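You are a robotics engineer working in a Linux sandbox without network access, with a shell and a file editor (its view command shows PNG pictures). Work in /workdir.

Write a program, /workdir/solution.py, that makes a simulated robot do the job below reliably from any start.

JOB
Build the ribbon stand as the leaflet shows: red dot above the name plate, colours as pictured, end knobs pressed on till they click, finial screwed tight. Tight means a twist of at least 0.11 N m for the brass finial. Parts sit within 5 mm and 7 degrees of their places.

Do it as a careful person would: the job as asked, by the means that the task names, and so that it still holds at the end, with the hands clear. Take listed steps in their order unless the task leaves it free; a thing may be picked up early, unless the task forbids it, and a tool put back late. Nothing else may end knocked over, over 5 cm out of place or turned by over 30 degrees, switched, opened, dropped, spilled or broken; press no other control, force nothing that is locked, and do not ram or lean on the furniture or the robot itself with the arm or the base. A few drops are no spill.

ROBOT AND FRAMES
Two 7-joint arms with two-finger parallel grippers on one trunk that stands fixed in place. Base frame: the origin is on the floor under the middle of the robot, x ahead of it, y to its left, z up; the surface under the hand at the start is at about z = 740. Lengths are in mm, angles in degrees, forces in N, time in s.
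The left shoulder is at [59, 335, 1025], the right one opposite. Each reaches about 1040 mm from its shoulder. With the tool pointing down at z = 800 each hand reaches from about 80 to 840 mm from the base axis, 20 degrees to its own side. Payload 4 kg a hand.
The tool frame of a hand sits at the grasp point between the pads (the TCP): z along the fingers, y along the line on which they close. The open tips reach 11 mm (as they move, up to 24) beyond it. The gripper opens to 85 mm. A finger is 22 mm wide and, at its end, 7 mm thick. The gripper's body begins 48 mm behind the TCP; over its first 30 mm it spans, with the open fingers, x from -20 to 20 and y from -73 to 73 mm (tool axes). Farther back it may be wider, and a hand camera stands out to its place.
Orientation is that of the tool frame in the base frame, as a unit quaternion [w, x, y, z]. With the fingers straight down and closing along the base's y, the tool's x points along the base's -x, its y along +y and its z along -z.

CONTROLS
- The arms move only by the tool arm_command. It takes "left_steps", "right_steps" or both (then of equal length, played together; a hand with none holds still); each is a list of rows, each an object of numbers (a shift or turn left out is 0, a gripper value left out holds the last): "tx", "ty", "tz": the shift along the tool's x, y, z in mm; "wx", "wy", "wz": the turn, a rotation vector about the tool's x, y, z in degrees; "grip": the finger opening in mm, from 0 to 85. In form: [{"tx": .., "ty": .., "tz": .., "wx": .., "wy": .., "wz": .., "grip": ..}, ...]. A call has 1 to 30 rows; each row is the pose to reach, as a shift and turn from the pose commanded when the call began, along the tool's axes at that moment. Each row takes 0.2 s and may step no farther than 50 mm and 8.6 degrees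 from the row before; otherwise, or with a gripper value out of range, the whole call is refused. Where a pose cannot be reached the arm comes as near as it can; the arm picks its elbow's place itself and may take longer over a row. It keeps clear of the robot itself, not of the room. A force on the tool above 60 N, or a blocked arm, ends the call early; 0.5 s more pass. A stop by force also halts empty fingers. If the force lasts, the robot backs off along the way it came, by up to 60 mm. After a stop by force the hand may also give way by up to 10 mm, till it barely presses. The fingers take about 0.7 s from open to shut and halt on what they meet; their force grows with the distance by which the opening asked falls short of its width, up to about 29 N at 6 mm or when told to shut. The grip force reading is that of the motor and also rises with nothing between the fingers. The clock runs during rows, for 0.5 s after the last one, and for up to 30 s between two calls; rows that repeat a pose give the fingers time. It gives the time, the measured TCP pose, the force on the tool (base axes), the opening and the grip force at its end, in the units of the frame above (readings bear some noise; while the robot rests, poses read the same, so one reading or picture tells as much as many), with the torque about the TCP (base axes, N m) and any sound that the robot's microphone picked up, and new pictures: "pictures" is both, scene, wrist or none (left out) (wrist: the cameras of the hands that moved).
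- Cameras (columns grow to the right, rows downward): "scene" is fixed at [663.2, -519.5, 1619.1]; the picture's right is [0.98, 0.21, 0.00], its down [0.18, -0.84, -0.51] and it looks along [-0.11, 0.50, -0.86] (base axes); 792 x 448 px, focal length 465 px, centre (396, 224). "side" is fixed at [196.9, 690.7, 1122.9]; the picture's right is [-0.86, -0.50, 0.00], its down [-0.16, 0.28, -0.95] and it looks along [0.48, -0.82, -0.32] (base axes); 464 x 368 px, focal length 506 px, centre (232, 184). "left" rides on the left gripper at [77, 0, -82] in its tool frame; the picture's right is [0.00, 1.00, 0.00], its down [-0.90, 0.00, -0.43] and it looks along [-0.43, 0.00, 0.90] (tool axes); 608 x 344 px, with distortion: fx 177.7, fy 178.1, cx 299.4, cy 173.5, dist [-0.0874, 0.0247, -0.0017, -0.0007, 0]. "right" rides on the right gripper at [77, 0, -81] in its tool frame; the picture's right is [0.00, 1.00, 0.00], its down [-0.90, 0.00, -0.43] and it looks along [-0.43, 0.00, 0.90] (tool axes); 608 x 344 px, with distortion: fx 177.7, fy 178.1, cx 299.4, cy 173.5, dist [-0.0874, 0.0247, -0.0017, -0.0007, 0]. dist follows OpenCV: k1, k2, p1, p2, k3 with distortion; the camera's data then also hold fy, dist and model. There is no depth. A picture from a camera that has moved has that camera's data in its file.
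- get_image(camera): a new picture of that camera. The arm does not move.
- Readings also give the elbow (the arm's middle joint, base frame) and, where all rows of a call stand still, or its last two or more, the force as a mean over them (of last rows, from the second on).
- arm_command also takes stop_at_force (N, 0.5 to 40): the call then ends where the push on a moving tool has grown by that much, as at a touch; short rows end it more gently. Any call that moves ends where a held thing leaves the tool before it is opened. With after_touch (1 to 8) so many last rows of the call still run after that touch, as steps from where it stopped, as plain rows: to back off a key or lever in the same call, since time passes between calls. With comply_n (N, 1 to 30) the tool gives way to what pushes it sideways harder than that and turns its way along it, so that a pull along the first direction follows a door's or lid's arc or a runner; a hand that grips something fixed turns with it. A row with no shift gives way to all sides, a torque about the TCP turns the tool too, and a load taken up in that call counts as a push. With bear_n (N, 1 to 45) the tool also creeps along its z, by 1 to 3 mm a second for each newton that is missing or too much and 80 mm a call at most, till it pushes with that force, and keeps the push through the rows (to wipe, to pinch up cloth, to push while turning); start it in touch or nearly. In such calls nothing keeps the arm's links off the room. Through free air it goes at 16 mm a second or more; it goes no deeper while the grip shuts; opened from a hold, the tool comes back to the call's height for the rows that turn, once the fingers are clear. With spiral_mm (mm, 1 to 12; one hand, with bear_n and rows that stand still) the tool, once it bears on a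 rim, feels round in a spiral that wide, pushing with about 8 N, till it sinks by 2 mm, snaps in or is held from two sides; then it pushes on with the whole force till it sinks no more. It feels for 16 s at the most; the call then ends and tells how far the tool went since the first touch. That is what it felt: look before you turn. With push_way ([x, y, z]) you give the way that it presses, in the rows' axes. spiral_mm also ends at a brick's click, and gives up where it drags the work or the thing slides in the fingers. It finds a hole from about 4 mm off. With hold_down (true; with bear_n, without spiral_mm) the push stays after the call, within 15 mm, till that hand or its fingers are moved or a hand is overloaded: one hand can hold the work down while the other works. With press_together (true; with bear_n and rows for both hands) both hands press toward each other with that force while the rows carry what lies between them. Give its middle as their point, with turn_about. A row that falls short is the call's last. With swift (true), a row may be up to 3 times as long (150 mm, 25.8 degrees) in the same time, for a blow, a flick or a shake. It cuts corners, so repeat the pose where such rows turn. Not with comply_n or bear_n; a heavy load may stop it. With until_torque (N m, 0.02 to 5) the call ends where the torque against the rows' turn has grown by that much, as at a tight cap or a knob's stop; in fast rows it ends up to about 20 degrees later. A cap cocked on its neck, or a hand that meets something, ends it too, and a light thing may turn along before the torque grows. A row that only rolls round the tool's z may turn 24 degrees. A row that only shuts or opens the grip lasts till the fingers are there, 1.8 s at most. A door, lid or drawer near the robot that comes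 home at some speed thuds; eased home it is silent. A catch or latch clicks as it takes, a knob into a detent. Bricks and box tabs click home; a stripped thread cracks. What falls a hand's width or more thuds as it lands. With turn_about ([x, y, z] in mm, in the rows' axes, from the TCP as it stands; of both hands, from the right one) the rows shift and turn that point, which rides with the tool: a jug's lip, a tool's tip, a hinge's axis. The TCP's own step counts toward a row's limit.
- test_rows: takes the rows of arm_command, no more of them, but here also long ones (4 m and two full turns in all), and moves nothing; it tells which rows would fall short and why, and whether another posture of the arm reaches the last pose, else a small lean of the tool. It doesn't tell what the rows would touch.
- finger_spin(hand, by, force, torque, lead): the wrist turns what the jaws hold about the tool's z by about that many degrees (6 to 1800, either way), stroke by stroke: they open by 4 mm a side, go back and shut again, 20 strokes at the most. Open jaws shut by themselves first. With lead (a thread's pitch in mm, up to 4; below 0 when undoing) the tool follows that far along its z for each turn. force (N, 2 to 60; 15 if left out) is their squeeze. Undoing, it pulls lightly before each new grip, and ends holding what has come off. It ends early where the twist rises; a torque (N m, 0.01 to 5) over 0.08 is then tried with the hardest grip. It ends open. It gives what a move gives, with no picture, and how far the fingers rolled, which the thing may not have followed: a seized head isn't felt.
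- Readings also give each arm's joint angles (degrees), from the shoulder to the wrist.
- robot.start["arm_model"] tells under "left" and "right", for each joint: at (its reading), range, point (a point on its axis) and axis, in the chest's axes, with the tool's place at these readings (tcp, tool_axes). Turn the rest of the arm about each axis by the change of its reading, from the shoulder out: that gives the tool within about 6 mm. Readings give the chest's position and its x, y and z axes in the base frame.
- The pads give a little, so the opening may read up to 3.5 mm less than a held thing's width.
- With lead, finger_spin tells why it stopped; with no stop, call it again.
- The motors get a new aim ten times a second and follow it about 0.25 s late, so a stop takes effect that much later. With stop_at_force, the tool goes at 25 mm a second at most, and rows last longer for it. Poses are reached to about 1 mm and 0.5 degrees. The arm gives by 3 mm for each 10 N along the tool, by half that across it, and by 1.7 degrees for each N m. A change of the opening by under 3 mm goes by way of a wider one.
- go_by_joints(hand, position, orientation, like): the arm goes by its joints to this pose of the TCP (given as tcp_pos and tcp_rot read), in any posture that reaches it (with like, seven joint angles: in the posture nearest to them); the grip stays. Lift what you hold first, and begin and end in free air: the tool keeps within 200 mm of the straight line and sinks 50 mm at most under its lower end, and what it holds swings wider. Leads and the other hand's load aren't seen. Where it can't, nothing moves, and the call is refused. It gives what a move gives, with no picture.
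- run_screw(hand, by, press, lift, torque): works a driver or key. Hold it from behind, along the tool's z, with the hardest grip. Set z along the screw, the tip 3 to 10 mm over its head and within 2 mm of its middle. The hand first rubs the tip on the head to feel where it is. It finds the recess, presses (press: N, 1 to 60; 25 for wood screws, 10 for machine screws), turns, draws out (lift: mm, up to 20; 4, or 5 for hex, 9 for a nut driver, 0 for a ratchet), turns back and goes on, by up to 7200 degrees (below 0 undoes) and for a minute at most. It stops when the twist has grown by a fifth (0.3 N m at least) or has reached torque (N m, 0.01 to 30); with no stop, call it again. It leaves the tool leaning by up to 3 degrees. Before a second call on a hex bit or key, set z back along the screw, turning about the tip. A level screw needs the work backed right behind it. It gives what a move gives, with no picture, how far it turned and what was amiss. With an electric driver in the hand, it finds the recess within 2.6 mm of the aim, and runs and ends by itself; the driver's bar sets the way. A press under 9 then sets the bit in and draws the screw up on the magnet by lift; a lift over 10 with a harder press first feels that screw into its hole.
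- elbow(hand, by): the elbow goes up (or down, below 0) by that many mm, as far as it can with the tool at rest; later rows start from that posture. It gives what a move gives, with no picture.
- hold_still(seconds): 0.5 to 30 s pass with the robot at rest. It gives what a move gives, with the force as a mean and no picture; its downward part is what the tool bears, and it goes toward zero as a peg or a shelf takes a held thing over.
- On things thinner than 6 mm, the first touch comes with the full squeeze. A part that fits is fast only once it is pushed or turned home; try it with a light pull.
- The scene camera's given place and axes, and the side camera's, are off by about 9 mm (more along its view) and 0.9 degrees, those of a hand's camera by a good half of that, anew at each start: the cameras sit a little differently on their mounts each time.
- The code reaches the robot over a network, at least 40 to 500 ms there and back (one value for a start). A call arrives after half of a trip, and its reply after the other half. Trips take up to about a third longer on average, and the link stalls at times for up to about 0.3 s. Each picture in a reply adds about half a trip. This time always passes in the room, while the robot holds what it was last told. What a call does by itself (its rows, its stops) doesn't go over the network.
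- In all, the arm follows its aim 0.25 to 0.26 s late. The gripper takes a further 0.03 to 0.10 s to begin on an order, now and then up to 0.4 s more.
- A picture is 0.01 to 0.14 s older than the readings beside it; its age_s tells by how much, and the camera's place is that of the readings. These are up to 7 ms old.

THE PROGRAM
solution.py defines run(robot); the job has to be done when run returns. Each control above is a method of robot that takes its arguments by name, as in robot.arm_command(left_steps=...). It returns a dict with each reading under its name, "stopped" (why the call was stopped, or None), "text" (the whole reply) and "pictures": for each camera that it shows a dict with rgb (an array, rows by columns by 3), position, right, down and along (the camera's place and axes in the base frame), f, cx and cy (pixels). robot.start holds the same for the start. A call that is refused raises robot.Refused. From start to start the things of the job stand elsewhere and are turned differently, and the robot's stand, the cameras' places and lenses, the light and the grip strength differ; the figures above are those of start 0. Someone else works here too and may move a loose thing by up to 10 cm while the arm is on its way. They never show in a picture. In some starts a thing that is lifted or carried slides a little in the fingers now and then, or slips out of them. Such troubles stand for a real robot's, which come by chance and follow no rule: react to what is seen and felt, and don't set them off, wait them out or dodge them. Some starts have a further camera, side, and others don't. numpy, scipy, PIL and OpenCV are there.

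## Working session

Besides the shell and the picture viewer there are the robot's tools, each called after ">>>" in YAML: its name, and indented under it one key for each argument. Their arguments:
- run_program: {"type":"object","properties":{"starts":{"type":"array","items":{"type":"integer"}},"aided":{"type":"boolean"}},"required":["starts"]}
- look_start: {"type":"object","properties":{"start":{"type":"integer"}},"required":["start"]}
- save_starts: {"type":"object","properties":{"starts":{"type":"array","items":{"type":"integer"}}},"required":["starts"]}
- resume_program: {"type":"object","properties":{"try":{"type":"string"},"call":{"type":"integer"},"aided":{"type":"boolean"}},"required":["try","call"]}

Start 0 reads:
clock: 0.0
left_tcp_pos: [510.6, 185.7, 1032.1]
left_tcp_rot: [0.0, 0.0, 1.0, 0.0]
left_contact_force: [0.0, -0.1, -0.1]
left_torque: [0.01, -0.03, -0.01]
left_grip_width: 85.2
left_grasp_force: 0.0
left_joint angles: [-10.4, 30.5, -47.4, 78.3, 22.2, 80.7, 143.6]
left_elbow: [262.9, 378.5, 1390.3]
right_tcp_pos: [448.6, -306.9, 1081.0]
right_tcp_rot: [0.0, 0.0, 1.0, 0.0]
right_contact_force: [0.0, -0.2, -0.1]
right_torque: [-0.02, 0.0, 0.0]
right_grip_width: 85.1
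right_grasp_force: 0.0
right_joint angles: [-47.6, 32.3, -85.5, 86.5, 32.2, 90.5, 143.3]
right_elbow: [198.0, -498.0, 1384.0]
chest position: [-0.1, 0.1, 1024.8]
chest axes: [[1.0, 0.0004, 0.0], [-0.0004, 1.0, 0.0], [0.0, 0.0, 1.0]]
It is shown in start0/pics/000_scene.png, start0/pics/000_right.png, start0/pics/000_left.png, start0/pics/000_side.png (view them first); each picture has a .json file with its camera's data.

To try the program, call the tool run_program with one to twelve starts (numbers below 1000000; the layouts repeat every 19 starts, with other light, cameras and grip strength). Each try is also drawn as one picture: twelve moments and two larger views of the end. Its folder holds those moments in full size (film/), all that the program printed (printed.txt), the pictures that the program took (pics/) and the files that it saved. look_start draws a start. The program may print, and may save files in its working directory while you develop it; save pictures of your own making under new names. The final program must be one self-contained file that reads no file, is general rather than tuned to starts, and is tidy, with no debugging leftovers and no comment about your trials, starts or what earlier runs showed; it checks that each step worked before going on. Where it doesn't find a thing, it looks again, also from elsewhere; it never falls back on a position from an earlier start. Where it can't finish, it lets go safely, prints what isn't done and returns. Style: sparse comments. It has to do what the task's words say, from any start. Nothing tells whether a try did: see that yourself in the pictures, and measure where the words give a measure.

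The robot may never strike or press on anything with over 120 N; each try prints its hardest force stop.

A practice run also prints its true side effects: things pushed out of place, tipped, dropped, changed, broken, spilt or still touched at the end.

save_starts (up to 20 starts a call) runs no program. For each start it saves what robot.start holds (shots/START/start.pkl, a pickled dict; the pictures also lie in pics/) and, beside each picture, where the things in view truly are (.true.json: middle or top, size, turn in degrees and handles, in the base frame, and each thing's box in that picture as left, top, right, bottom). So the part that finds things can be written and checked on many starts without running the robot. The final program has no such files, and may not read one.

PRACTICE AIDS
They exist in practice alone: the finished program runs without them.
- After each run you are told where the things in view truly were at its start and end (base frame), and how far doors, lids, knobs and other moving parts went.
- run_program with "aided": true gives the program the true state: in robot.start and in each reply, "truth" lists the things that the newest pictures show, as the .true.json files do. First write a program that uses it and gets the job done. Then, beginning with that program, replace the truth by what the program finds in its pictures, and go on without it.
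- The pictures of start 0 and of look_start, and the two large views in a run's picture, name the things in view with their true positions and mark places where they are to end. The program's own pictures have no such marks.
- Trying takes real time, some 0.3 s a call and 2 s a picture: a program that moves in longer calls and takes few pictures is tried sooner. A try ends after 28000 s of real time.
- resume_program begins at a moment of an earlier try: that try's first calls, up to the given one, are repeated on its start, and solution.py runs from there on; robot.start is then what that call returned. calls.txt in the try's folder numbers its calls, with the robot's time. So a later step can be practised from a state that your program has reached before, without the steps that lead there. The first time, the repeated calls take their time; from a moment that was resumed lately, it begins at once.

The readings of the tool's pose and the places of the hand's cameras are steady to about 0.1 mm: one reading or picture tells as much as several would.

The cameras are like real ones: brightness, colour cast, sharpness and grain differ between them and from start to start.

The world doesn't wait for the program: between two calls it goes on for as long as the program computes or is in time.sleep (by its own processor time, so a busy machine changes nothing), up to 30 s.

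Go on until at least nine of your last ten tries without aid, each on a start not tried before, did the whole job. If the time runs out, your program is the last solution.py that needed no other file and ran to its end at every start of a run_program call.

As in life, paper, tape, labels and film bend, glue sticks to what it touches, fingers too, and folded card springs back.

```bash
cd /workdir; ls -laR . | head -50; cat start0/pics/*.json; nproc; free -g
```

```text
.:
total 16
drwxr-xr-x  4 agent agent 4096 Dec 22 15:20 .
drwxr-xr-x 22 root  root  4096 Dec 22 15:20 ..
drwxr-xr-x  2 agent agent 4096 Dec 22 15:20 pics
drwxr-xr-x  3 agent agent 4096 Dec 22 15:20 start0

./pics:
total 8
drwxr-xr-x 2 agent agent 4096 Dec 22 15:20 .
drwxr-xr-x 4 agent agent 4096 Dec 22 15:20 ..

./start0:
total 12
drwxr-xr-x 3 agent agent 4096 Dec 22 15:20 .
drwxr-xr-x 4 agent agent 4096 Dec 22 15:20 ..
drwxr-xr-x 2 agent agent 4096 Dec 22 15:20 pics

./start0/pics:
total 1280
drwxr-xr-x 2 agent agent   4096 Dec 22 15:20 .
drwxr-xr-x 3 agent agent   4096 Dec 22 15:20 ..
-rw-r--r-- 1 agent agent    273 Jan  1  1970 000_left.json
-rw-r--r-- 1 agent agent 285435 Jan  1  1970 000_left.png
-rw-r--r-- 1 agent agent    276 Jan  1  1970 000_right.json
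-rw-r--r-- 1 agent agent 269591 Jan  1  1970 000_right.png
-rw-r--r-- 1 agent agent    195 Jan  1  1970 000_scene.json
-rw-r--r-- 1 agent agent 474233 Jan  1  1970 000_scene.png
-rw-r--r-- 1 agent agent    195 Jan  1  1970 000_side.json
-rw-r--r-- 1 agent agent 250628 Jan  1  1970 000_side.png
{"position": [433.0, 186.6, 1113.7], "right": [-0.001, 1.0, -0.0016], "down": [0.9032, 0.0016, 0.4293], "along": [0.4293, -0.001, -0.9032], "f": 177.7, "cx": 299.4, "cy": 173.5, "fy": 178.1, "dist": [-0.0874, 0.0247, -0.0017, -0.0007, 0], "model": "radial", "age_s": 0.095}{"position": [370.4, -306.3, 1163.0], "right": [-0.0008, 1.0, -0.0008], "down": [0.9028, 0.0011, 0.4301], "along": [0.4301, -0.0003, -0.9028], "f": 177.7, "cx": 299.4, "cy": 173.5, "fy": 178.1, "dist": [-0.0874, 0.0247, -0.0017, -0.0007, 0], "model": "radial", "age_s": 0.098}{"position": [663.2, -519.5, 1619.1], "right": [0.978, 0.2088, 0.0], "down": [0.1798, -0.8422, -0.5083], "along": [-0.1061, 0.4971, -0.8612], "f": 465.0, "cx": 396.0, "cy": 224.0, "age_s": 0.106}{"position": [196.9, 690.7, 1122.9], "right": [-0.8635, -0.5043, 0.0], "down": [-0.162, 0.2775, -0.947], "along": [0.4775, -0.8178, -0.3213], "f": 505.5, "cx": 232.0, "cy": 184.0, "age_s": 0.084}2
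               total        used        free      shared  buff/cache   available
Mem:               3           0           3           0           0           3
Swap:              0           0           0
```

View /workdir/start0/pics/000_scene.png

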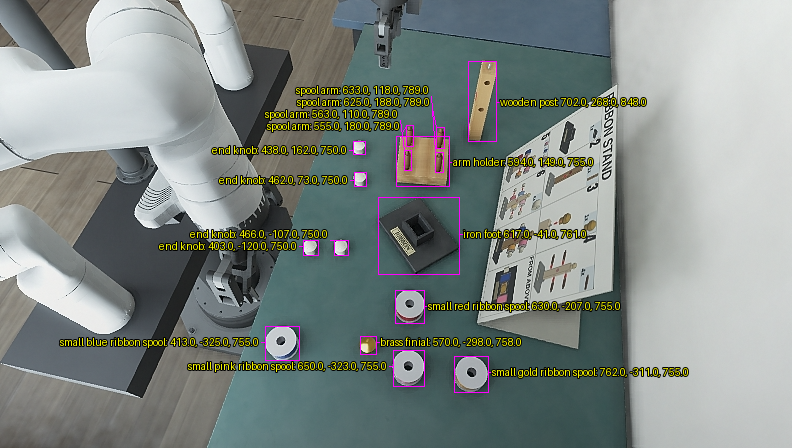

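View /workdir/start0/pics/000_right.png

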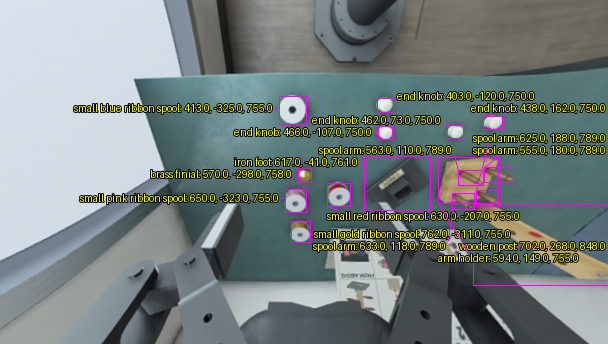

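View /workdir/start0/pics/000_left.png

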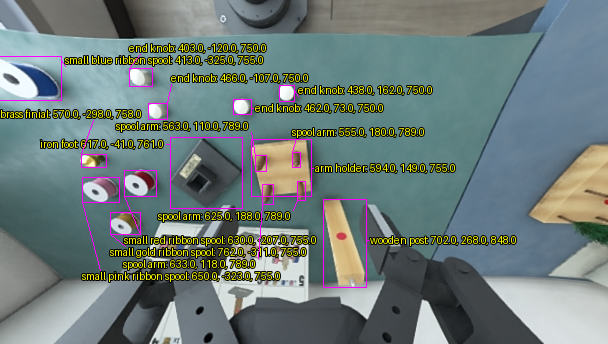

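View /workdir/start0/pics/000_side.png

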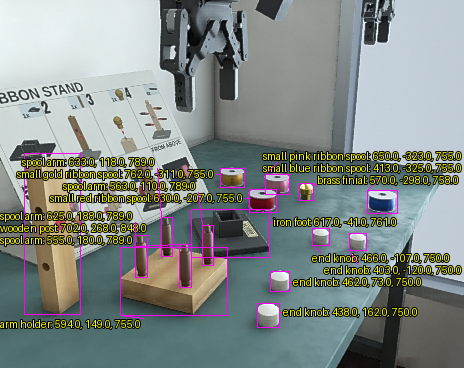

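>>> save_starts:
  starts: [0,1,2,3,4,5,6,7,8,9,10,11,12,13,14,15,16,17,18,19]

```text
shots/0: start.pkl, pics/000_scene.true.json, pics/000_right.true.json, pics/000_left.true.json, pics/000_side.true.json
shots/1: start.pkl, pics/000_scene.true.json, pics/000_right.true.json, pics/000_left.true.json, pics/000_side.true.json
shots/2: start.pkl, pics/000_scene.true.json, pics/000_right.true.json, pics/000_left.true.json, pics/000_side.true.json
shots/3: start.pkl, pics/000_scene.true.json, pics/000_right.true.json, pics/000_left.true.json, pics/000_side.true.json
shots/4: start.pkl, pics/000_scene.true.json, pics/000_right.true.json, pics/000_left.true.json, pics/000_side.true.json
shots/5: start.pkl, pics/000_scene.true.json, pics/000_right.true.json, pics/000_left.true.json, pics/000_side.true.json
shots/6: start.pkl, pics/000_scene.true.json, pics/000_right.true.json, pics/000_left.true.json, pics/000_side.true.json
shots/7: start.pkl, pics/000_scene.true.json, pics/000_right.true.json, pics/000_left.true.json, pics/000_side.true.json
shots/8: start.pkl, pics/000_scene.true.json, pics/000_right.true.json, pics/000_left.true.json, pics/000_side.true.json
shots/9: start.pkl, pics/000_scene.true.json, pics/000_right.true.json, pics/000_left.true.json, pics/000_side.true.json
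shots/10: start.pkl, pics/000_scene.true.json, pics/000_right.true.json, pics/000_left.true.json, pics/000_side.true.json
shots/11: start.pkl, pics/000_scene.true.json, pics/000_right.true.json, pics/000_left.true.json, pics/000_side.true.json
shots/12: start.pkl, pics/000_scene.true.json, pics/000_right.true.json, pics/000_left.true.json, pics/000_side.true.json
shots/13: start.pkl, pics/000_scene.true.json, pics/000_right.true.json, pics/000_left.true.json, pics/000_side.true.json
shots/14: start.pkl, pics/000_scene.true.json, pics/000_right.true.json, pics/000_left.true.json, pics/000_side.true.json
shots/15: start.pkl, pics/000_scene.true.json, pics/000_right.true.json, pics/000_left.true.json, pics/000_side.true.json
shots/16: start.pkl, pics/000_scene.true.json, pics/000_right.true.json, pics/000_left.true.json, pics/000_side.true.json
shots/17: start.pkl, pics/000_scene.true.json, pics/000_right.true.json, pics/000_left.true.json, pics/000_side.true.json
shots/18: start.pkl, pics/000_scene.true.json, pics/000_right.true.json, pics/000_left.true.json, pics/000_side.true.json
shots/19: start.pkl, pics/000_scene.true.json, pics/000_right.true.json, pics/000_left.true.json, pics/000_side.true.json
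```

```bash
cd /workdir; ls shots/0 shots/0/pics; cat shots/0/pics/000_scene.true.json; python3 -c "
import pickle
d=pickle.load(open('shots/0/start.pkl','rb'))
for k,v in d.items():
    if k=='pictures':
        for c,p in v.items(): print(c,{a:(b if a!='rgb' else b.shape) for a,b in p.items()})
    else: print(k,repr(v))
"; python3 -V; pip list 2>/dev/null
```

```text
shots/0:
pics
start.pkl

shots/0/pics:
000_left.json
000_left.png
000_left.true.json
000_right.json
000_right.png
000_right.true.json
000_scene.json
000_scene.png
000_scene.true.json
000_side.json
000_side.png
000_side.true.json
{"time_s": 0.0, "things": [{"name": "iron foot", "centre": [617.0, -41.0, 761.0], "size": [150.0, 110.0, 42.0], "yaw": -46.0, "tilt": 0, "foot_top_z": [740.0, 782.0], "box": [378, 197, 459, 274]}, {"name": "wooden post", "centre": [702.0, 268.0, 848.0], "size": [40.0, 28.0, 216.0], "yaw": -84.0, "tilt": 0, "foot_top_z": [740.0, 956.0], "box": [468, 61, 496, 141]}, {"name": "spool arm", "centre": [555.0, 180.0, 789.0], "size": [15.0, 15.0, 82.0], "yaw": -84.0, "tilt": 0, "foot_top_z": [748.0, 830.0], "box": [406, 125, 413, 146]}, {"name": "small red ribbon spool", "centre": [630.0, -207.0, 755.0], "size": [56.0, 56.0, 30.0], "yaw": -127.0, "tilt": 0, "foot_top_z": [740.0, 770.0], "box": [395, 290, 424, 323]}, {"name": "spool arm", "centre": [563.0, 110.0, 789.0], "size": [15.0, 15.0, 82.0], "yaw": -84.0, "tilt": 0, "foot_top_z": [748.0, 830.0], "box": [404, 150, 411, 170]}, {"name": "small gold ribbon spool", "centre": [762.0, -311.0, 755.0], "size": [56.0, 56.0, 30.0], "yaw": 128.0, "tilt": 0, "foot_top_z": [740.0, 770.0], "box": [454, 356, 488, 392]}, {"name": "spool arm", "centre": [625.0, 188.0, 789.0], "size": [15.0, 15.0, 82.0], "yaw": -84.0, "tilt": 0, "foot_top_z": [748.0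, 830.0], "box": [436, 127, 444, 148]}, {"name": "small blue ribbon spool", "centre": [413.0, -325.0, 755.0], "size": [56.0, 56.0, 30.0], "yaw": -138.0, "tilt": 0, "foot_top_z": [740.0, 770.0], "box": [265, 326, 299, 360]}, {"name": "spool arm", "centre": [633.0, 118.0, 789.0], "size": [15.0, 15.0, 82.0], "yaw": -84.0, "tilt": 0, "foot_top_z": [748.0, 830.0], "box": [435, 152, 443, 172]}, {"name": "small pink ribbon spool", "centre": [650.0, -323.0, 755.0], "size": [56.0, 56.0, 30.0], "yaw": -168.0, "tilt": 0, "foot_top_z": [740.0, 770.0], "box": [393, 350, 424, 386]}, {"name": "brass finial", "centre": [570.0, -298.0, 758.0], "size": [30.0, 30.0, 36.0], "yaw": -49.0, "tilt": 0, "foot_top_z": [740.0, 776.0], "box": [360, 336, 376, 354]}, {"name": "end knob", "centre": [438.0, 162.0, 750.0], "size": [28.0, 28.0, 21.0], "yaw": 93.0, "tilt": 0, "foot_top_z": [740.0, 761.0], "box": [353, 141, 365, 154]}, {"name": "end knob", "centre": [466.0, -107.0, 750.0], "size": [28.0, 28.0, 21.0], "yaw": -163.0, "tilt": 0, "foot_top_z": [740.0, 761.0], "box": [334, 240, 348, 255]}, {"name": "end knob", "centre": [462.0, 73.0, 750.0], "size": [28.0, 28.0, 21.0], "yaw": -70.0, "tilt": 0, "foot_top_z": [740.0, 761.0], "box": [354, 172, 366, 186]}, {"name": "end knob", "centre": [403.0, -120.0, 750.0], "size": [28.0, 28.0, 21.0], "yaw": -132.0, "tilt": 0, "foot_top_z": [740.0, 761.0], "box": [303, 240, 318, 255]}, {"name": "arm holder", "centre": [594.0, 149.0, 755.0], "size": [114.0, 114.0, 30.0], "yaw": -84.0, "tilt": 0, "foot_top_z": [740.0, 770.0], "box": [396, 136, 449, 186]}]}stopped None
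text 'clock: 0.0\nleft_tcp_pos: [510.6, 185.7, 1032.1]\nleft_tcp_rot: [0.0, 0.0, 1.0, 0.0]\nleft_contact_force: [0.0, -0.1, -0.1]\nleft_torque: [0.01, -0.03, -0.01]\nleft_grip_width: 85.2\nleft_grasp_force: 0.0\nleft_joint angles: [-10.4, 30.5, -47.4, 78.3, 22.2, 80.7, 143.6]\nleft_elbow: [262.9, 378.5, 1390.3]\nright_tcp_pos: [448.6, -306.9, 1081.0]\nright_tcp_rot: [0.0, 0.0, 1.0, 0.0]\nright_contact_force: [0.0, -0.2, -0.1]\nright_torque: [-0.02, 0.0, 0.0]\nright_grip_width: 85.1\nright_grasp_force: 0.0\nright_joint angles: [-47.6, 32.3, -85.5, 86.5, 32.2, 90.5, 143.3]\nright_elbow: [198.0, -498.0, 1384.0]\nchest position: [-0.1, 0.1, 1024.8]\nchest axes: [[1.0, 0.0004, 0.0], [-0.0004, 1.0, 0.0], [0.0, 0.0, 1.0]]'
clock 0.0
left_tcp_pos [510.6, 185.7, 1032.1]
left_tcp_rot [0.0, 0.0, 1.0, 0.0]
left_contact_force [0.0, -0.1, -0.1]
left_torque [0.01, -0.03, -0.01]
left_grip_width 85.2
left_grasp_force 0.0
left_joint angles [-10.4, 30.5, -47.4, 78.3, 22.2, 80.7, 143.6]
left_elbow [262.9, 378.5, 1390.3]
right_tcp_pos [448.6, -306.9, 1081.0]
right_tcp_rot [0.0, 0.0, 1.0, 0.0]
right_contact_force [0.0, -0.2, -0.1]
right_torque [-0.02, 0.0, 0.0]
right_grip_width 85.1
right_grasp_force 0.0
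right_joint angles [-47.6, 32.3, -85.5, 86.5, 32.2, 90.5, 143.3]
right_elbow [198.0, -498.0, 1384.0]
chest position [-0.1, 0.1, 1024.8]
chest axes [[1.0, 0.0004, 0.0], [-0.0004, 1.0, 0.0], [0.0, 0.0, 1.0]]
scene {'position': array([ 663.2, -519.5, 1619.1]), 'right': array([0.978 , 0.2088, 0.    ]), 'down': array([ 0.1798, -0.8422, -0.5083]), 'along': array([-0.1061,  0.4971, -0.8612]), 'f': 465.0, 'cx': 396.0, 'cy': 224.0, 'age_s': 0.106, 'rgb': (448, 792, 3)}
right {'position': array([ 370.4, -306.3, 1163. ]), 'right': array([-8.e-04,  1.e+00, -8.e-04]), 'down': array([0.9028, 0.0011, 0.4301]), 'along': array([ 4.301e-01, -3.000e-04, -9.028e-01]), 'f': 177.7, 'cx': 299.4, 'cy': 173.5, 'fy': 178.1, 'dist': array([-0.0874,  0.0247, -0.0017, -0.0007,  0.    ]), 'model': 'radial', 'age_s': 0.098, 'rgb': (344, 608, 3)}
left {'position': array([ 433. ,  186.6, 1113.7]), 'right': array([-0.001 ,  1.    , -0.0016]), 'down': array([0.9032, 0.0016, 0.4293]), 'along': array([ 0.4293, -0.001 , -0.9032]), 'f': 177.7, 'cx': 299.4, 'cy': 173.5, 'fy': 178.1, 'dist': array([-0.0874,  0.0247, -0.0017, -0.0007,  0.    ]), 'model': 'radial', 'age_s': 0.095, 'rgb': (344, 608, 3)}
side {'position': array([ 196.9,  690.7, 1122.9]), 'right': array([-0.8635, -0.5043,  0.    ]), 'down': array([-0.162 ,  0.2775, -0.947 ]), 'along': array([ 0.4775, -0.8178, -0.3213]), 'f': 505.5, 'cx': 232.0, 'cy': 184.0, 'age_s': 0.084, 'rgb': (368, 464, 3)}
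arm_model {'left': {'at': [-10.45, 30.46, -47.37, 78.29, 22.19, 80.7, 143.55], 'range': [[-175.0, 175.0], [-126.0, 126.0], [-175.0, 175.0], [2.0, 145.0], [-175.0, 175.0], [-117.0, 117.0], [-175.0, 175.0]], 'point': [[60.0, 330.0, -128.4], [59.0, 335.3, 0.0], [162.8, 360.9, 181.3], [264.5, 375.3, 365.0], [426.8, 248.1, 333.8], [510.8, 185.9, 316.7], [510.7, 185.6, 149.2]], 'axis': [[0.0, 0.0, -1.0], [-0.1813, 0.9834, 0.0], [0.4986, 0.0919, 0.8619], [0.5009, 0.781, -0.373], [0.7939, -0.5862, -0.1614], [0.5939, 0.8045, -0.0003], [0.0001, -0.0004, -1.0]], 'slides': [False, False, False, False, False, False, False], 'tcp': [510.7, 185.6, 7.2], 'tool_axes': [[-1.0, -0.0002, -0.0001], [-0.0002, 1.0, -0.0004], [0.0001, -0.0004, -1.0]]}, 'right': {'at': [-47.59, 32.28, -85.46, 86.46, 32.18, 90.54, 143.32], 'range': [[-175.0, 175.0], [-126.0, 126.0], [-175.0, 175.0], [2.0, 145.0], [-175.0, 175.0], [-117.0, 117.0], [-175.0, 175.0]], 'point': [[60.0, -330.0, -128.4], [56.0, -333.6, 0.0], [127.1, -420.9, 177.9], [199.6, -499.5, 359.1], [363.5, -370.7, 364.6], [448.4, -307.3, 365.7], [448.4, -307.1, 198.2]], 'axis': [[0.0, 0.0, 1.0], [0.7383, 0.6745, 0.0], [-0.3602, 0.3943, -0.8455], [-0.51, 0.6756, 0.5324], [-0.8019, -0.5974, -0.01], [-0.5974, 0.8019, -0.0002], [-0.0006, -0.0002, 1.0]], 'slides': [False, False, False, False, False, False, False], 'tcp': [448.5, -307.1, 56.2], 'tool_axes': [[-1.0, -0.0001, -0.0006], [-0.0001, 1.0, 0.0002], [0.0006, 0.0002, -1.0]]}}
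Python 3.13.15
```

```bash
cd /workdir; python3 -c "
import json,glob,pickle
import numpy as np
for s in range(20):
    T={}
    for f in glob.glob(f'shots/{s}/pics/*.true.json'):
        for t in json.load(open(f))['things']:
            T[(t['name'],tuple(t['centre']))]=t
    d=pickle.load(open(f'shots/{s}/start.pkl','rb'))
    print('==',s,list(d['pictures']),d['left_tcp_pos'],d['right_tcp_pos'],d['chest position'],d['pictures']['scene']['position'],d['pictures']['scene']['rgb'].shape,d['pictures']['scene']['f'],d['pictures']['left']['rgb'].shape,d['pictures']['left']['f'],d['pictures']['side']['position'])
    for k in sorted(T):
        t=T[k]; print('  ',t['name'],t['centre'],t['size'],t['yaw'],t['tilt'],t['foot_top_z'],{a:b for a,b in t.items() if a not in('name','centre','size','yaw','tilt','foot_top_z','box')} or '')
" > all.txt; head -80 all.txt; grep == all.txt; python3 -c "
import cv2,scipy,numpy,PIL;print(cv2.__version__,scipy.__version__,numpy.__version__)
import matplotlib"
```

```text
== 0 ['scene', 'right', 'left', 'side'] [510.6, 185.7, 1032.1] [448.6, -306.9, 1081.0] [-0.1, 0.1, 1024.8] [ 663.2 -519.5 1619.1] (448, 792, 3) 465.0 (344, 608, 3) 177.7 [ 196.9  690.7 1122.9]
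   arm holder [594.0, 149.0, 755.0] [114.0, 114.0, 30.0] -84.0 0 [740.0, 770.0] 
   brass finial [570.0, -298.0, 758.0] [30.0, 30.0, 36.0] -49.0 0 [740.0, 776.0] 
   end knob [403.0, -120.0, 750.0] [28.0, 28.0, 21.0] -132.0 0 [740.0, 761.0] 
   end knob [438.0, 162.0, 750.0] [28.0, 28.0, 21.0] 93.0 0 [740.0, 761.0] 
   end knob [462.0, 73.0, 750.0] [28.0, 28.0, 21.0] -70.0 0 [740.0, 761.0] 
   end knob [466.0, -107.0, 750.0] [28.0, 28.0, 21.0] -163.0 0 [740.0, 761.0] 
   iron foot [617.0, -41.0, 761.0] [150.0, 110.0, 42.0] -46.0 0 [740.0, 782.0] 
   small blue ribbon spool [413.0, -325.0, 755.0] [56.0, 56.0, 30.0] -138.0 0 [740.0, 770.0] 
   small gold ribbon spool [762.0, -311.0, 755.0] [56.0, 56.0, 30.0] 128.0 0 [740.0, 770.0] 
   small pink ribbon spool [650.0, -323.0, 755.0] [56.0, 56.0, 30.0] -168.0 0 [740.0, 770.0] 
   small red ribbon spool [630.0, -207.0, 755.0] [56.0, 56.0, 30.0] -127.0 0 [740.0, 770.0] 
   spool arm [555.0, 180.0, 789.0] [15.0, 15.0, 82.0] -84.0 0 [748.0, 830.0] 
   spool arm [563.0, 110.0, 789.0] [15.0, 15.0, 82.0] -84.0 0 [748.0, 830.0] 
   spool arm [625.0, 188.0, 789.0] [15.0, 15.0, 82.0] -84.0 0 [748.0, 830.0] 
   spool arm [633.0, 118.0, 789.0] [15.0, 15.0, 82.0] -84.0 0 [748.0, 830.0] 
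   wooden post [702.0, 268.0, 848.0] [40.0, 28.0, 216.0] -84.0 0 [740.0, 956.0] 
== 1 ['scene', 'right', 'left', 'side'] [474.5, 264.9, 1011.2] [519.0, -160.7, 1006.6] [0.0, -0.1, 1025.0] [ 785.6 -403.3 1684.5] (448, 792, 3) 403.2 (344, 608, 3) 177.7 [ 119.2  895.9 1082.2]
   arm holder [475.0, 292.0, 755.0] [114.0, 114.0, 30.0] -92.0 0 [740.0, 770.0] 
   brass finial [573.0, -201.0, 758.0] [30.0, 30.0, 36.0] 76.0 0 [740.0, 776.0] 
   end knob [331.0, 212.0, 750.0] [28.0, 28.0, 21.0] 51.0 0 [740.0, 761.0] 
   end knob [393.0, 166.0, 750.0] [28.0, 28.0, 21.0] 4.0 0 [740.0, 761.0] 
   end knob [571.0, 257.0, 750.0] [28.0, 28.0, 21.0] 49.0 0 [740.0, 761.0] 
   end knob [610.0, -63.0, 750.0] [28.0, 28.0, 21.0] -171.0 0 [740.0, 761.0] 
   iron foot [519.0, 66.0, 761.0] [150.0, 110.0, 42.0] 133.0 0 [740.0, 782.0] 
   small blue ribbon spool [426.0, -283.0, 755.0] [56.0, 56.0, 30.0] 123.0 0 [740.0, 770.0] 
   small gold ribbon spool [626.0, -360.0, 755.0] [56.0, 56.0, 30.0] -28.0 0 [740.0, 770.0] 
   small pink ribbon spool [343.0, -99.0, 755.0] [56.0, 56.0, 30.0] 41.0 0 [740.0, 770.0] 
   small red ribbon spool [465.0, -102.0, 755.0] [56.0, 56.0, 30.0] -83.0 0 [740.0, 770.0] 
   spool arm [438.0, 258.0, 789.0] [15.0, 15.0, 82.0] -92.0 0 [748.0, 830.0] 
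   spool arm [441.0, 328.0, 789.0] [15.0, 15.0, 82.0] -92.0 0 [748.0, 830.0] 
   spool arm [508.0, 255.0, 789.0] [15.0, 15.0, 82.0] -92.0 0 [748.0, 830.0] 
   spool arm [511.0, 325.0, 789.0] [15.0, 15.0, 82.0] -92.0 0 [748.0, 830.0] 
   wooden post [596.0, 388.0, 848.0] [40.0, 28.0, 216.0] 37.0 0 [740.0, 956.0] 
== 2 ['scene', 'right', 'left', 'side'] [443.1, 123.0, 1083.5] [451.1, -303.5, 1052.5] [-0.1, -0.0, 1024.8] [ 305.7  872.  1698.3] (448, 792, 3) 615.4 (344, 608, 3) 177.7 [  10.5  641.9 1173.5]
   arm holder [462.0, 193.0, 755.0] [114.0, 114.0, 30.0] -73.0 0 [740.0, 770.0] 
   brass finial [620.0, -161.0, 758.0] [30.0, 30.0, 36.0] -152.0 0 [740.0, 776.0] 
   end knob [359.0, -52.0, 750.0] [28.0, 28.0, 21.0] -121.0 0 [740.0, 761.0] 
   end knob [439.0, 17.0, 750.0] [28.0, 28.0, 21.0] -62.0 0 [740.0, 761.0] 
   end knob [482.0, -39.0, 750.0] [28.0, 28.0, 21.0] 106.0 0 [740.0, 761.0] 
   end knob [641.0, 115.0, 750.0] [28.0, 28.0, 21.0] -115.0 0 [740.0, 761.0] 
   iron foot [603.0, -36.0, 761.0] [150.0, 110.0, 42.0] 91.0 0 [740.0, 782.0] 
   small blue ribbon spool [661.0, -235.0, 755.0] [56.0, 56.0, 30.0] -105.0 0 [740.0, 770.0] 
   small gold ribbon spool [531.0, -197.0, 755.0] [56.0, 56.0, 30.0] 114.0 0 [740.0, 770.0] 
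   small pink ribbon spool [632.0, -322.0, 755.0] [56.0, 56.0, 30.0] 78.0 0 [740.0, 770.0] 
   small red ribbon spool [402.0, -317.0, 755.0] [56.0, 56.0, 30.0] -75.0 0 [740.0, 770.0] 
   spool arm [418.0, 216.0, 789.0] [15.0, 15.0, 82.0] -73.0 0 [748.0, 830.0] 
   spool arm [439.0, 149.0, 789.0] [15.0, 15.0, 82.0] -73.0 0 [748.0, 830.0] 
   spool arm [485.0, 237.0, 789.0] [15.0, 15.0, 82.0] -73.0 0 [748.0, 830.0] 
   spool arm [506.0, 170.0, 789.0] [15.0, 15.0, 82.0] -73.0 0 [748.0, 830.0] 
   wooden post [575.0, 101.0, 848.0] [40.0, 28.0, 216.0] -35.0 0 [740.0, 956.0] 
== 3 ['scene', 'right', 'left', 'side'] [454.0, 72.7, 1086.4] [515.9, -356.7, 1025.3] [-0.1, 0.1, 1024.8] [ 773.7  230.  1671.3] (448, 792, 3) 482.5 (344, 608, 3) 177.7 [ 146.3 -428.4 2149.7]
   arm holder [460.0, 197.0, 755.0] [114.0, 114.0, 30.0] -83.0 0 [740.0, 770.0] 
   brass finial [421.0, -383.0, 758.0] [30.0, 30.0, 36.0] -133.0 0 [740.0, 776.0] 
   end knob [330.0, 82.0, 750.0] [28.0, 28.0, 21.0] 42.0 0 [740.0, 761.0] 
   end knob [371.0, -199.0, 750.0] [28.0, 28.0, 21.0] 153.0 0 [740.0, 761.0] 
   end knob [378.0, 17.0, 750.0] [28.0, 28.0, 21.0] -60.0 0 [740.0, 761.0] 
   end knob [445.0, -211.0, 750.0] [28.0, 28.0, 21.0] 130.0 0 [740.0, 761.0] 
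   iron foot [525.0, 1.0, 761.0] [150.0, 110.0, 42.0] 89.0 0 [740.0, 782.0] 
   small blue ribbon spool [565.0, -270.0, 755.0] [56.0, 56.0, 30.0] 87.0 0 [740.0, 770.0] 
   small gold ribbon spool [587.0, -513.0, 755.0] [56.0, 56.0, 30.0] -171.0 0 [740.0, 770.0] 
   small pink ribbon spool [501.0, -431.0, 755.0] [56.0, 56.0, 30.0] -156.0 0 [740.0, 770.0] 
   small red ribbon spool [300.0, -246.0, 755.0] [56.0, 56.0, 30.0] -86.0 0 [740.0, 770.0] 
   spool arm [421.0, 227.0, 789.0] [15.0, 15.0, 82.0] -83.0 0 [748.0, 830.0] 
   spool arm [430.0, 158.0, 789.0] [15.0, 15.0, 82.0] -83.0 0 [748.0, 830.0] 
   spool arm [490.0, 237.0, 789.0] [15.0, 15.0, 82.0] -83.0 0 [748.0, 830.0] 
   spool arm [499.0, 167.0, 789.0] [15.0, 15.0, 82.0] -83.0 0 [748.0, 830.0] 
   wooden post [327.0, 150.0, 848.0] [40.0, 28.0, 216.0] 112.0 0 [740.0, 956.0] 
== 4 ['scene', 'right', 'left', 'side'] [440.3, 132.1, 1059.9] [409.5, -209.0, 1089.8] [0.0, -0.0, 1024.8] [ 285.9  690.4 1421. ] (448, 792, 3) 582.9 (344, 608, 3) 177.7 [-497.1 1258.3 1183.8]
   arm holder [507.0, 207.0, 755.0] [114.0, 114.0, 30.0] -95.0 0 [740.0, 770.0] 
   brass finial [581.0, -122.0, 758.0] [30.0, 30.0, 36.0] 126.0 0 [740.0, 776.0] 
   end knob [376.0, 79.0, 750.0] [28.0, 28.0, 21.0] -94.0 0 [740.0, 761.0] 
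   end knob [415.0, 2.0, 750.0] [28.0, 28.0, 21.0] 154.0 0 [740.0, 761.0] 
   end knob [626.0, 251.0, 750.0] [28.0, 28.0, 21.0] -84.0 0 [740.0, 761.0] 
   end knob [681.0, -228.0, 750.0] [28.0, 28.0, 21.0] 35.0 0 [740.0, 761.0] 
   iron foot [580.0, 35.0, 761.0] [150.0, 110.0, 42.0] -133.0 0 [740.0, 782.0] 
   small blue ribbon spool [539.0, -257.0, 755.0] [56.0, 56.0, 30.0] -155.0 0 [740.0, 770.0] 
   small gold ribbon spool [766.0, -283.0, 755.0] [56.0, 56.0, 30.0] 85.0 0 [740.0, 770.0] 
   small pink ribbon spool [458.0, -148.0, 755.0] [56.0, 56.0, 30.0] 29.0 0 [740.0, 770.0] 
   small red ribbon spool [489.0, -400.0, 755.0] [56.0, 56.0, 30.0] -107.0 0 [740.0, 770.0] 
== 0 ['scene', 'right', 'left', 'side'] [510.6, 185.7, 1032.1] [448.6, -306.9, 1081.0] [-0.1, 0.1, 1024.8] [ 663.2 -519.5 1619.1] (448, 792, 3) 465.0 (344, 608, 3) 177.7 [ 196.9  690.7 1122.9]
== 1 ['scene', 'right', 'left', 'side'] [474.5, 264.9, 1011.2] [519.0, -160.7, 1006.6] [0.0, -0.1, 1025.0] [ 785.6 -403.3 1684.5] (448, 792, 3) 403.2 (344, 608, 3) 177.7 [ 119.2  895.9 1082.2]
== 2 ['scene', 'right', 'left', 'side'] [443.1, 123.0, 1083.5] [451.1, -303.5, 1052.5] [-0.1, -0.0, 1024.8] [ 305.7  872.  1698.3] (448, 792, 3) 615.4 (344, 608, 3) 177.7 [  10.5  641.9 1173.5]
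== 3 ['scene', 'right', 'left', 'side'] [454.0, 72.7, 1086.4] [515.9, -356.7, 1025.3] [-0.1, 0.1, 1024.8] [ 773.7  230.  1671.3] (448, 792, 3) 482.5 (344, 608, 3) 177.7 [ 146.3 -428.4 2149.7]
== 4 ['scene', 'right', 'left', 'side'] [440.3, 132.1, 1059.9] [409.5, -209.0, 1089.8] [0.0, -0.0, 1024.8] [ 285.9  690.4 1421. ] (448, 792, 3) 582.9 (344, 608, 3) 177.7 [-497.1 1258.3 1183.8]
== 5 ['scene', 'right', 'left', 'side'] [439.0, 137.1, 1066.1] [466.8, -278.7, 1060.2] [0.1, 0.2, 1024.7] [ -58.8  318.  1531.3] (448, 792, 3) 560.1 (344, 608, 3) 177.7 [ -73.   977.2 1232.5]
== 6 ['scene', 'right', 'left', 'side'] [428.6, 166.8, 1072.8] [430.3, -162.6, 1083.0] [0.1, -0.2, 1024.8] [ 192.2  741.  1376.6] (448, 792, 3) 476.3 (344, 608, 3) 177.7 [  67.3 1573.1 1291.1]
== 7 ['scene', 'right', 'left', 'side'] [473.8, 266.6, 1083.9] [502.3, -208.0, 984.8] [-0.1, -0.0, 1024.7] [ 354.3 1063.1 1610. ] (448, 792, 3) 615.4 (344, 608, 3) 177.7 [-105.7  693.3 1161.2]
== 8 ['scene', 'right', 'left', 'side'] [519.5, 159.0, 1027.4] [484.2, -247.0, 1061.5] [0.0, 0.1, 1024.8] [ 810.2  378.  1623. ] (448, 792, 3) 458.8 (344, 608, 3) 177.7 [  32.8 1119.5 1268.3]
== 9 ['scene', 'right', 'left', 'side'] [504.2, 203.1, 1010.1] [513.2, -179.1, 982.7] [-0.0, -0.0, 1024.9] [ 814.7  410.6 1647.7] (448, 792, 3) 615.4 (344, 608, 3) 177.7 [ 197.6 1173.7 1295. ]
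== 10 ['scene', 'right', 'left', 'side'] [511.5, 183.6, 1028.6] [464.9, -281.6, 1031.4] [0.1, -0.0, 1024.7] [ 824.2 -470.3 1570.1] (448, 792, 3) 479.8 (344, 608, 3) 177.7 [ 161.1  789.9 1217.4]
== 11 ['scene', 'right', 'left', 'side'] [539.6, 62.8, 1072.2] [437.7, -322.2, 1075.4] [0.0, 0.0, 1024.8] [ 631.6 -589.7 1629. ] (448, 792, 3) 447.2 (344, 608, 3) 177.7 [ 119.7  699.1 1087.3]
== 12 ['scene', 'right', 'left', 'side'] [491.9, 230.6, 1050.3] [515.1, -173.3, 982.0] [-0.0, 0.1, 1024.8] [ 722.8  749.2 1437.7] (448, 792, 3) 588.0 (344, 608, 3) 177.7 [  -7.5  816.4 1105.2]
== 13 ['scene', 'right', 'left', 'side'] [500.3, 212.1, 1039.1] [430.3, -162.1, 1080.3] [0.0, -0.0, 1024.8] [ 177.5  683.4 1352.8] (448, 792, 3) 610.0 (344, 608, 3) 177.7 [-414.1 1306.3 1172.6]
== 14 ['scene', 'right', 'left', 'side'] [513.9, 176.9, 1005.4] [503.9, -203.7, 994.0] [0.1, 0.0, 1024.6] [ 426.1  559.5 1575.5] (448, 792, 3) 615.4 (344, 608, 3) 177.7 [  11.3  754.1 1122.5]
== 15 ['scene', 'right', 'left', 'side'] [513.3, 177.9, 1034.1] [405.9, -216.1, 1088.6] [-0.2, -0.1, 1024.7] [ 807.5 -485.8 1628.7] (448, 792, 3) 414.6 (344, 608, 3) 177.7 [  12.1  663.9 1175.3]
== 16 ['scene', 'right', 'left', 'side'] [502.3, 207.6, 1035.3] [494.7, -225.4, 1048.3] [-0.1, 0.2, 1024.8] [ 644.   753.3 1411. ] (448, 792, 3) 488.1 (344, 608, 3) 177.7 [  45.3 1153.  1108.8]
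== 17 ['scene', 'right', 'left', 'side'] [497.4, 219.3, 1058.9] [497.6, -218.7, 1062.2] [0.0, -0.2, 1025.0] [ 148.2 1071.2 1578.1] (448, 792, 3) 615.4 (344, 608, 3) 177.7 [-389.6 1835.  1781. ]
== 18 ['scene', 'right', 'left', 'side'] [450.5, 92.0, 1077.2] [571.9, -438.4, 990.0] [0.0, -0.2, 1024.9] [ 259.2  544.4 1486.6] (448, 792, 3) 531.6 (344, 608, 3) 177.7 [ 668.6 1069.6 1377.4]
== 19 ['scene', 'right', 'left', 'side'] [454.3, 71.8, 1026.6] [534.6, -327.8, 992.0] [-0.0, 0.0, 1024.9] [ 265.4  701.5 1812.9] (448, 792, 3) 615.4 (344, 608, 3) 177.7 [ 243.3  707.7 1143.7]
4.12.0 1.16.1 2.3.5Traceback (most recent call last):
  File "<string>", line 3, in <module>
    import matplotlib
ModuleNotFoundError: No module named 'matplotlib'
```

```bash
cd /workdir; mkdir -p v; python3 -c "
import pickle,cv2,numpy as np
for g in range(3):
    ims=[]
    for s in range(g*6+1,g*6+7):
        d=pickle.load(open(f'shots/{s}/start.pkl','rb'))
        im=cv2.resize(d['pictures']['scene']['rgb'][:,:,::-1],(792,448)); cv2.putText(im,str(s),(10,30),0,1,(0,0,255),2); ims.append(im)
    cv2.imwrite(f'v/scene{g}.png',np.vstack([np.hstack(ims[i:i+2]) for i in (0,2,4)]))
"
```

```text
(no output)
```

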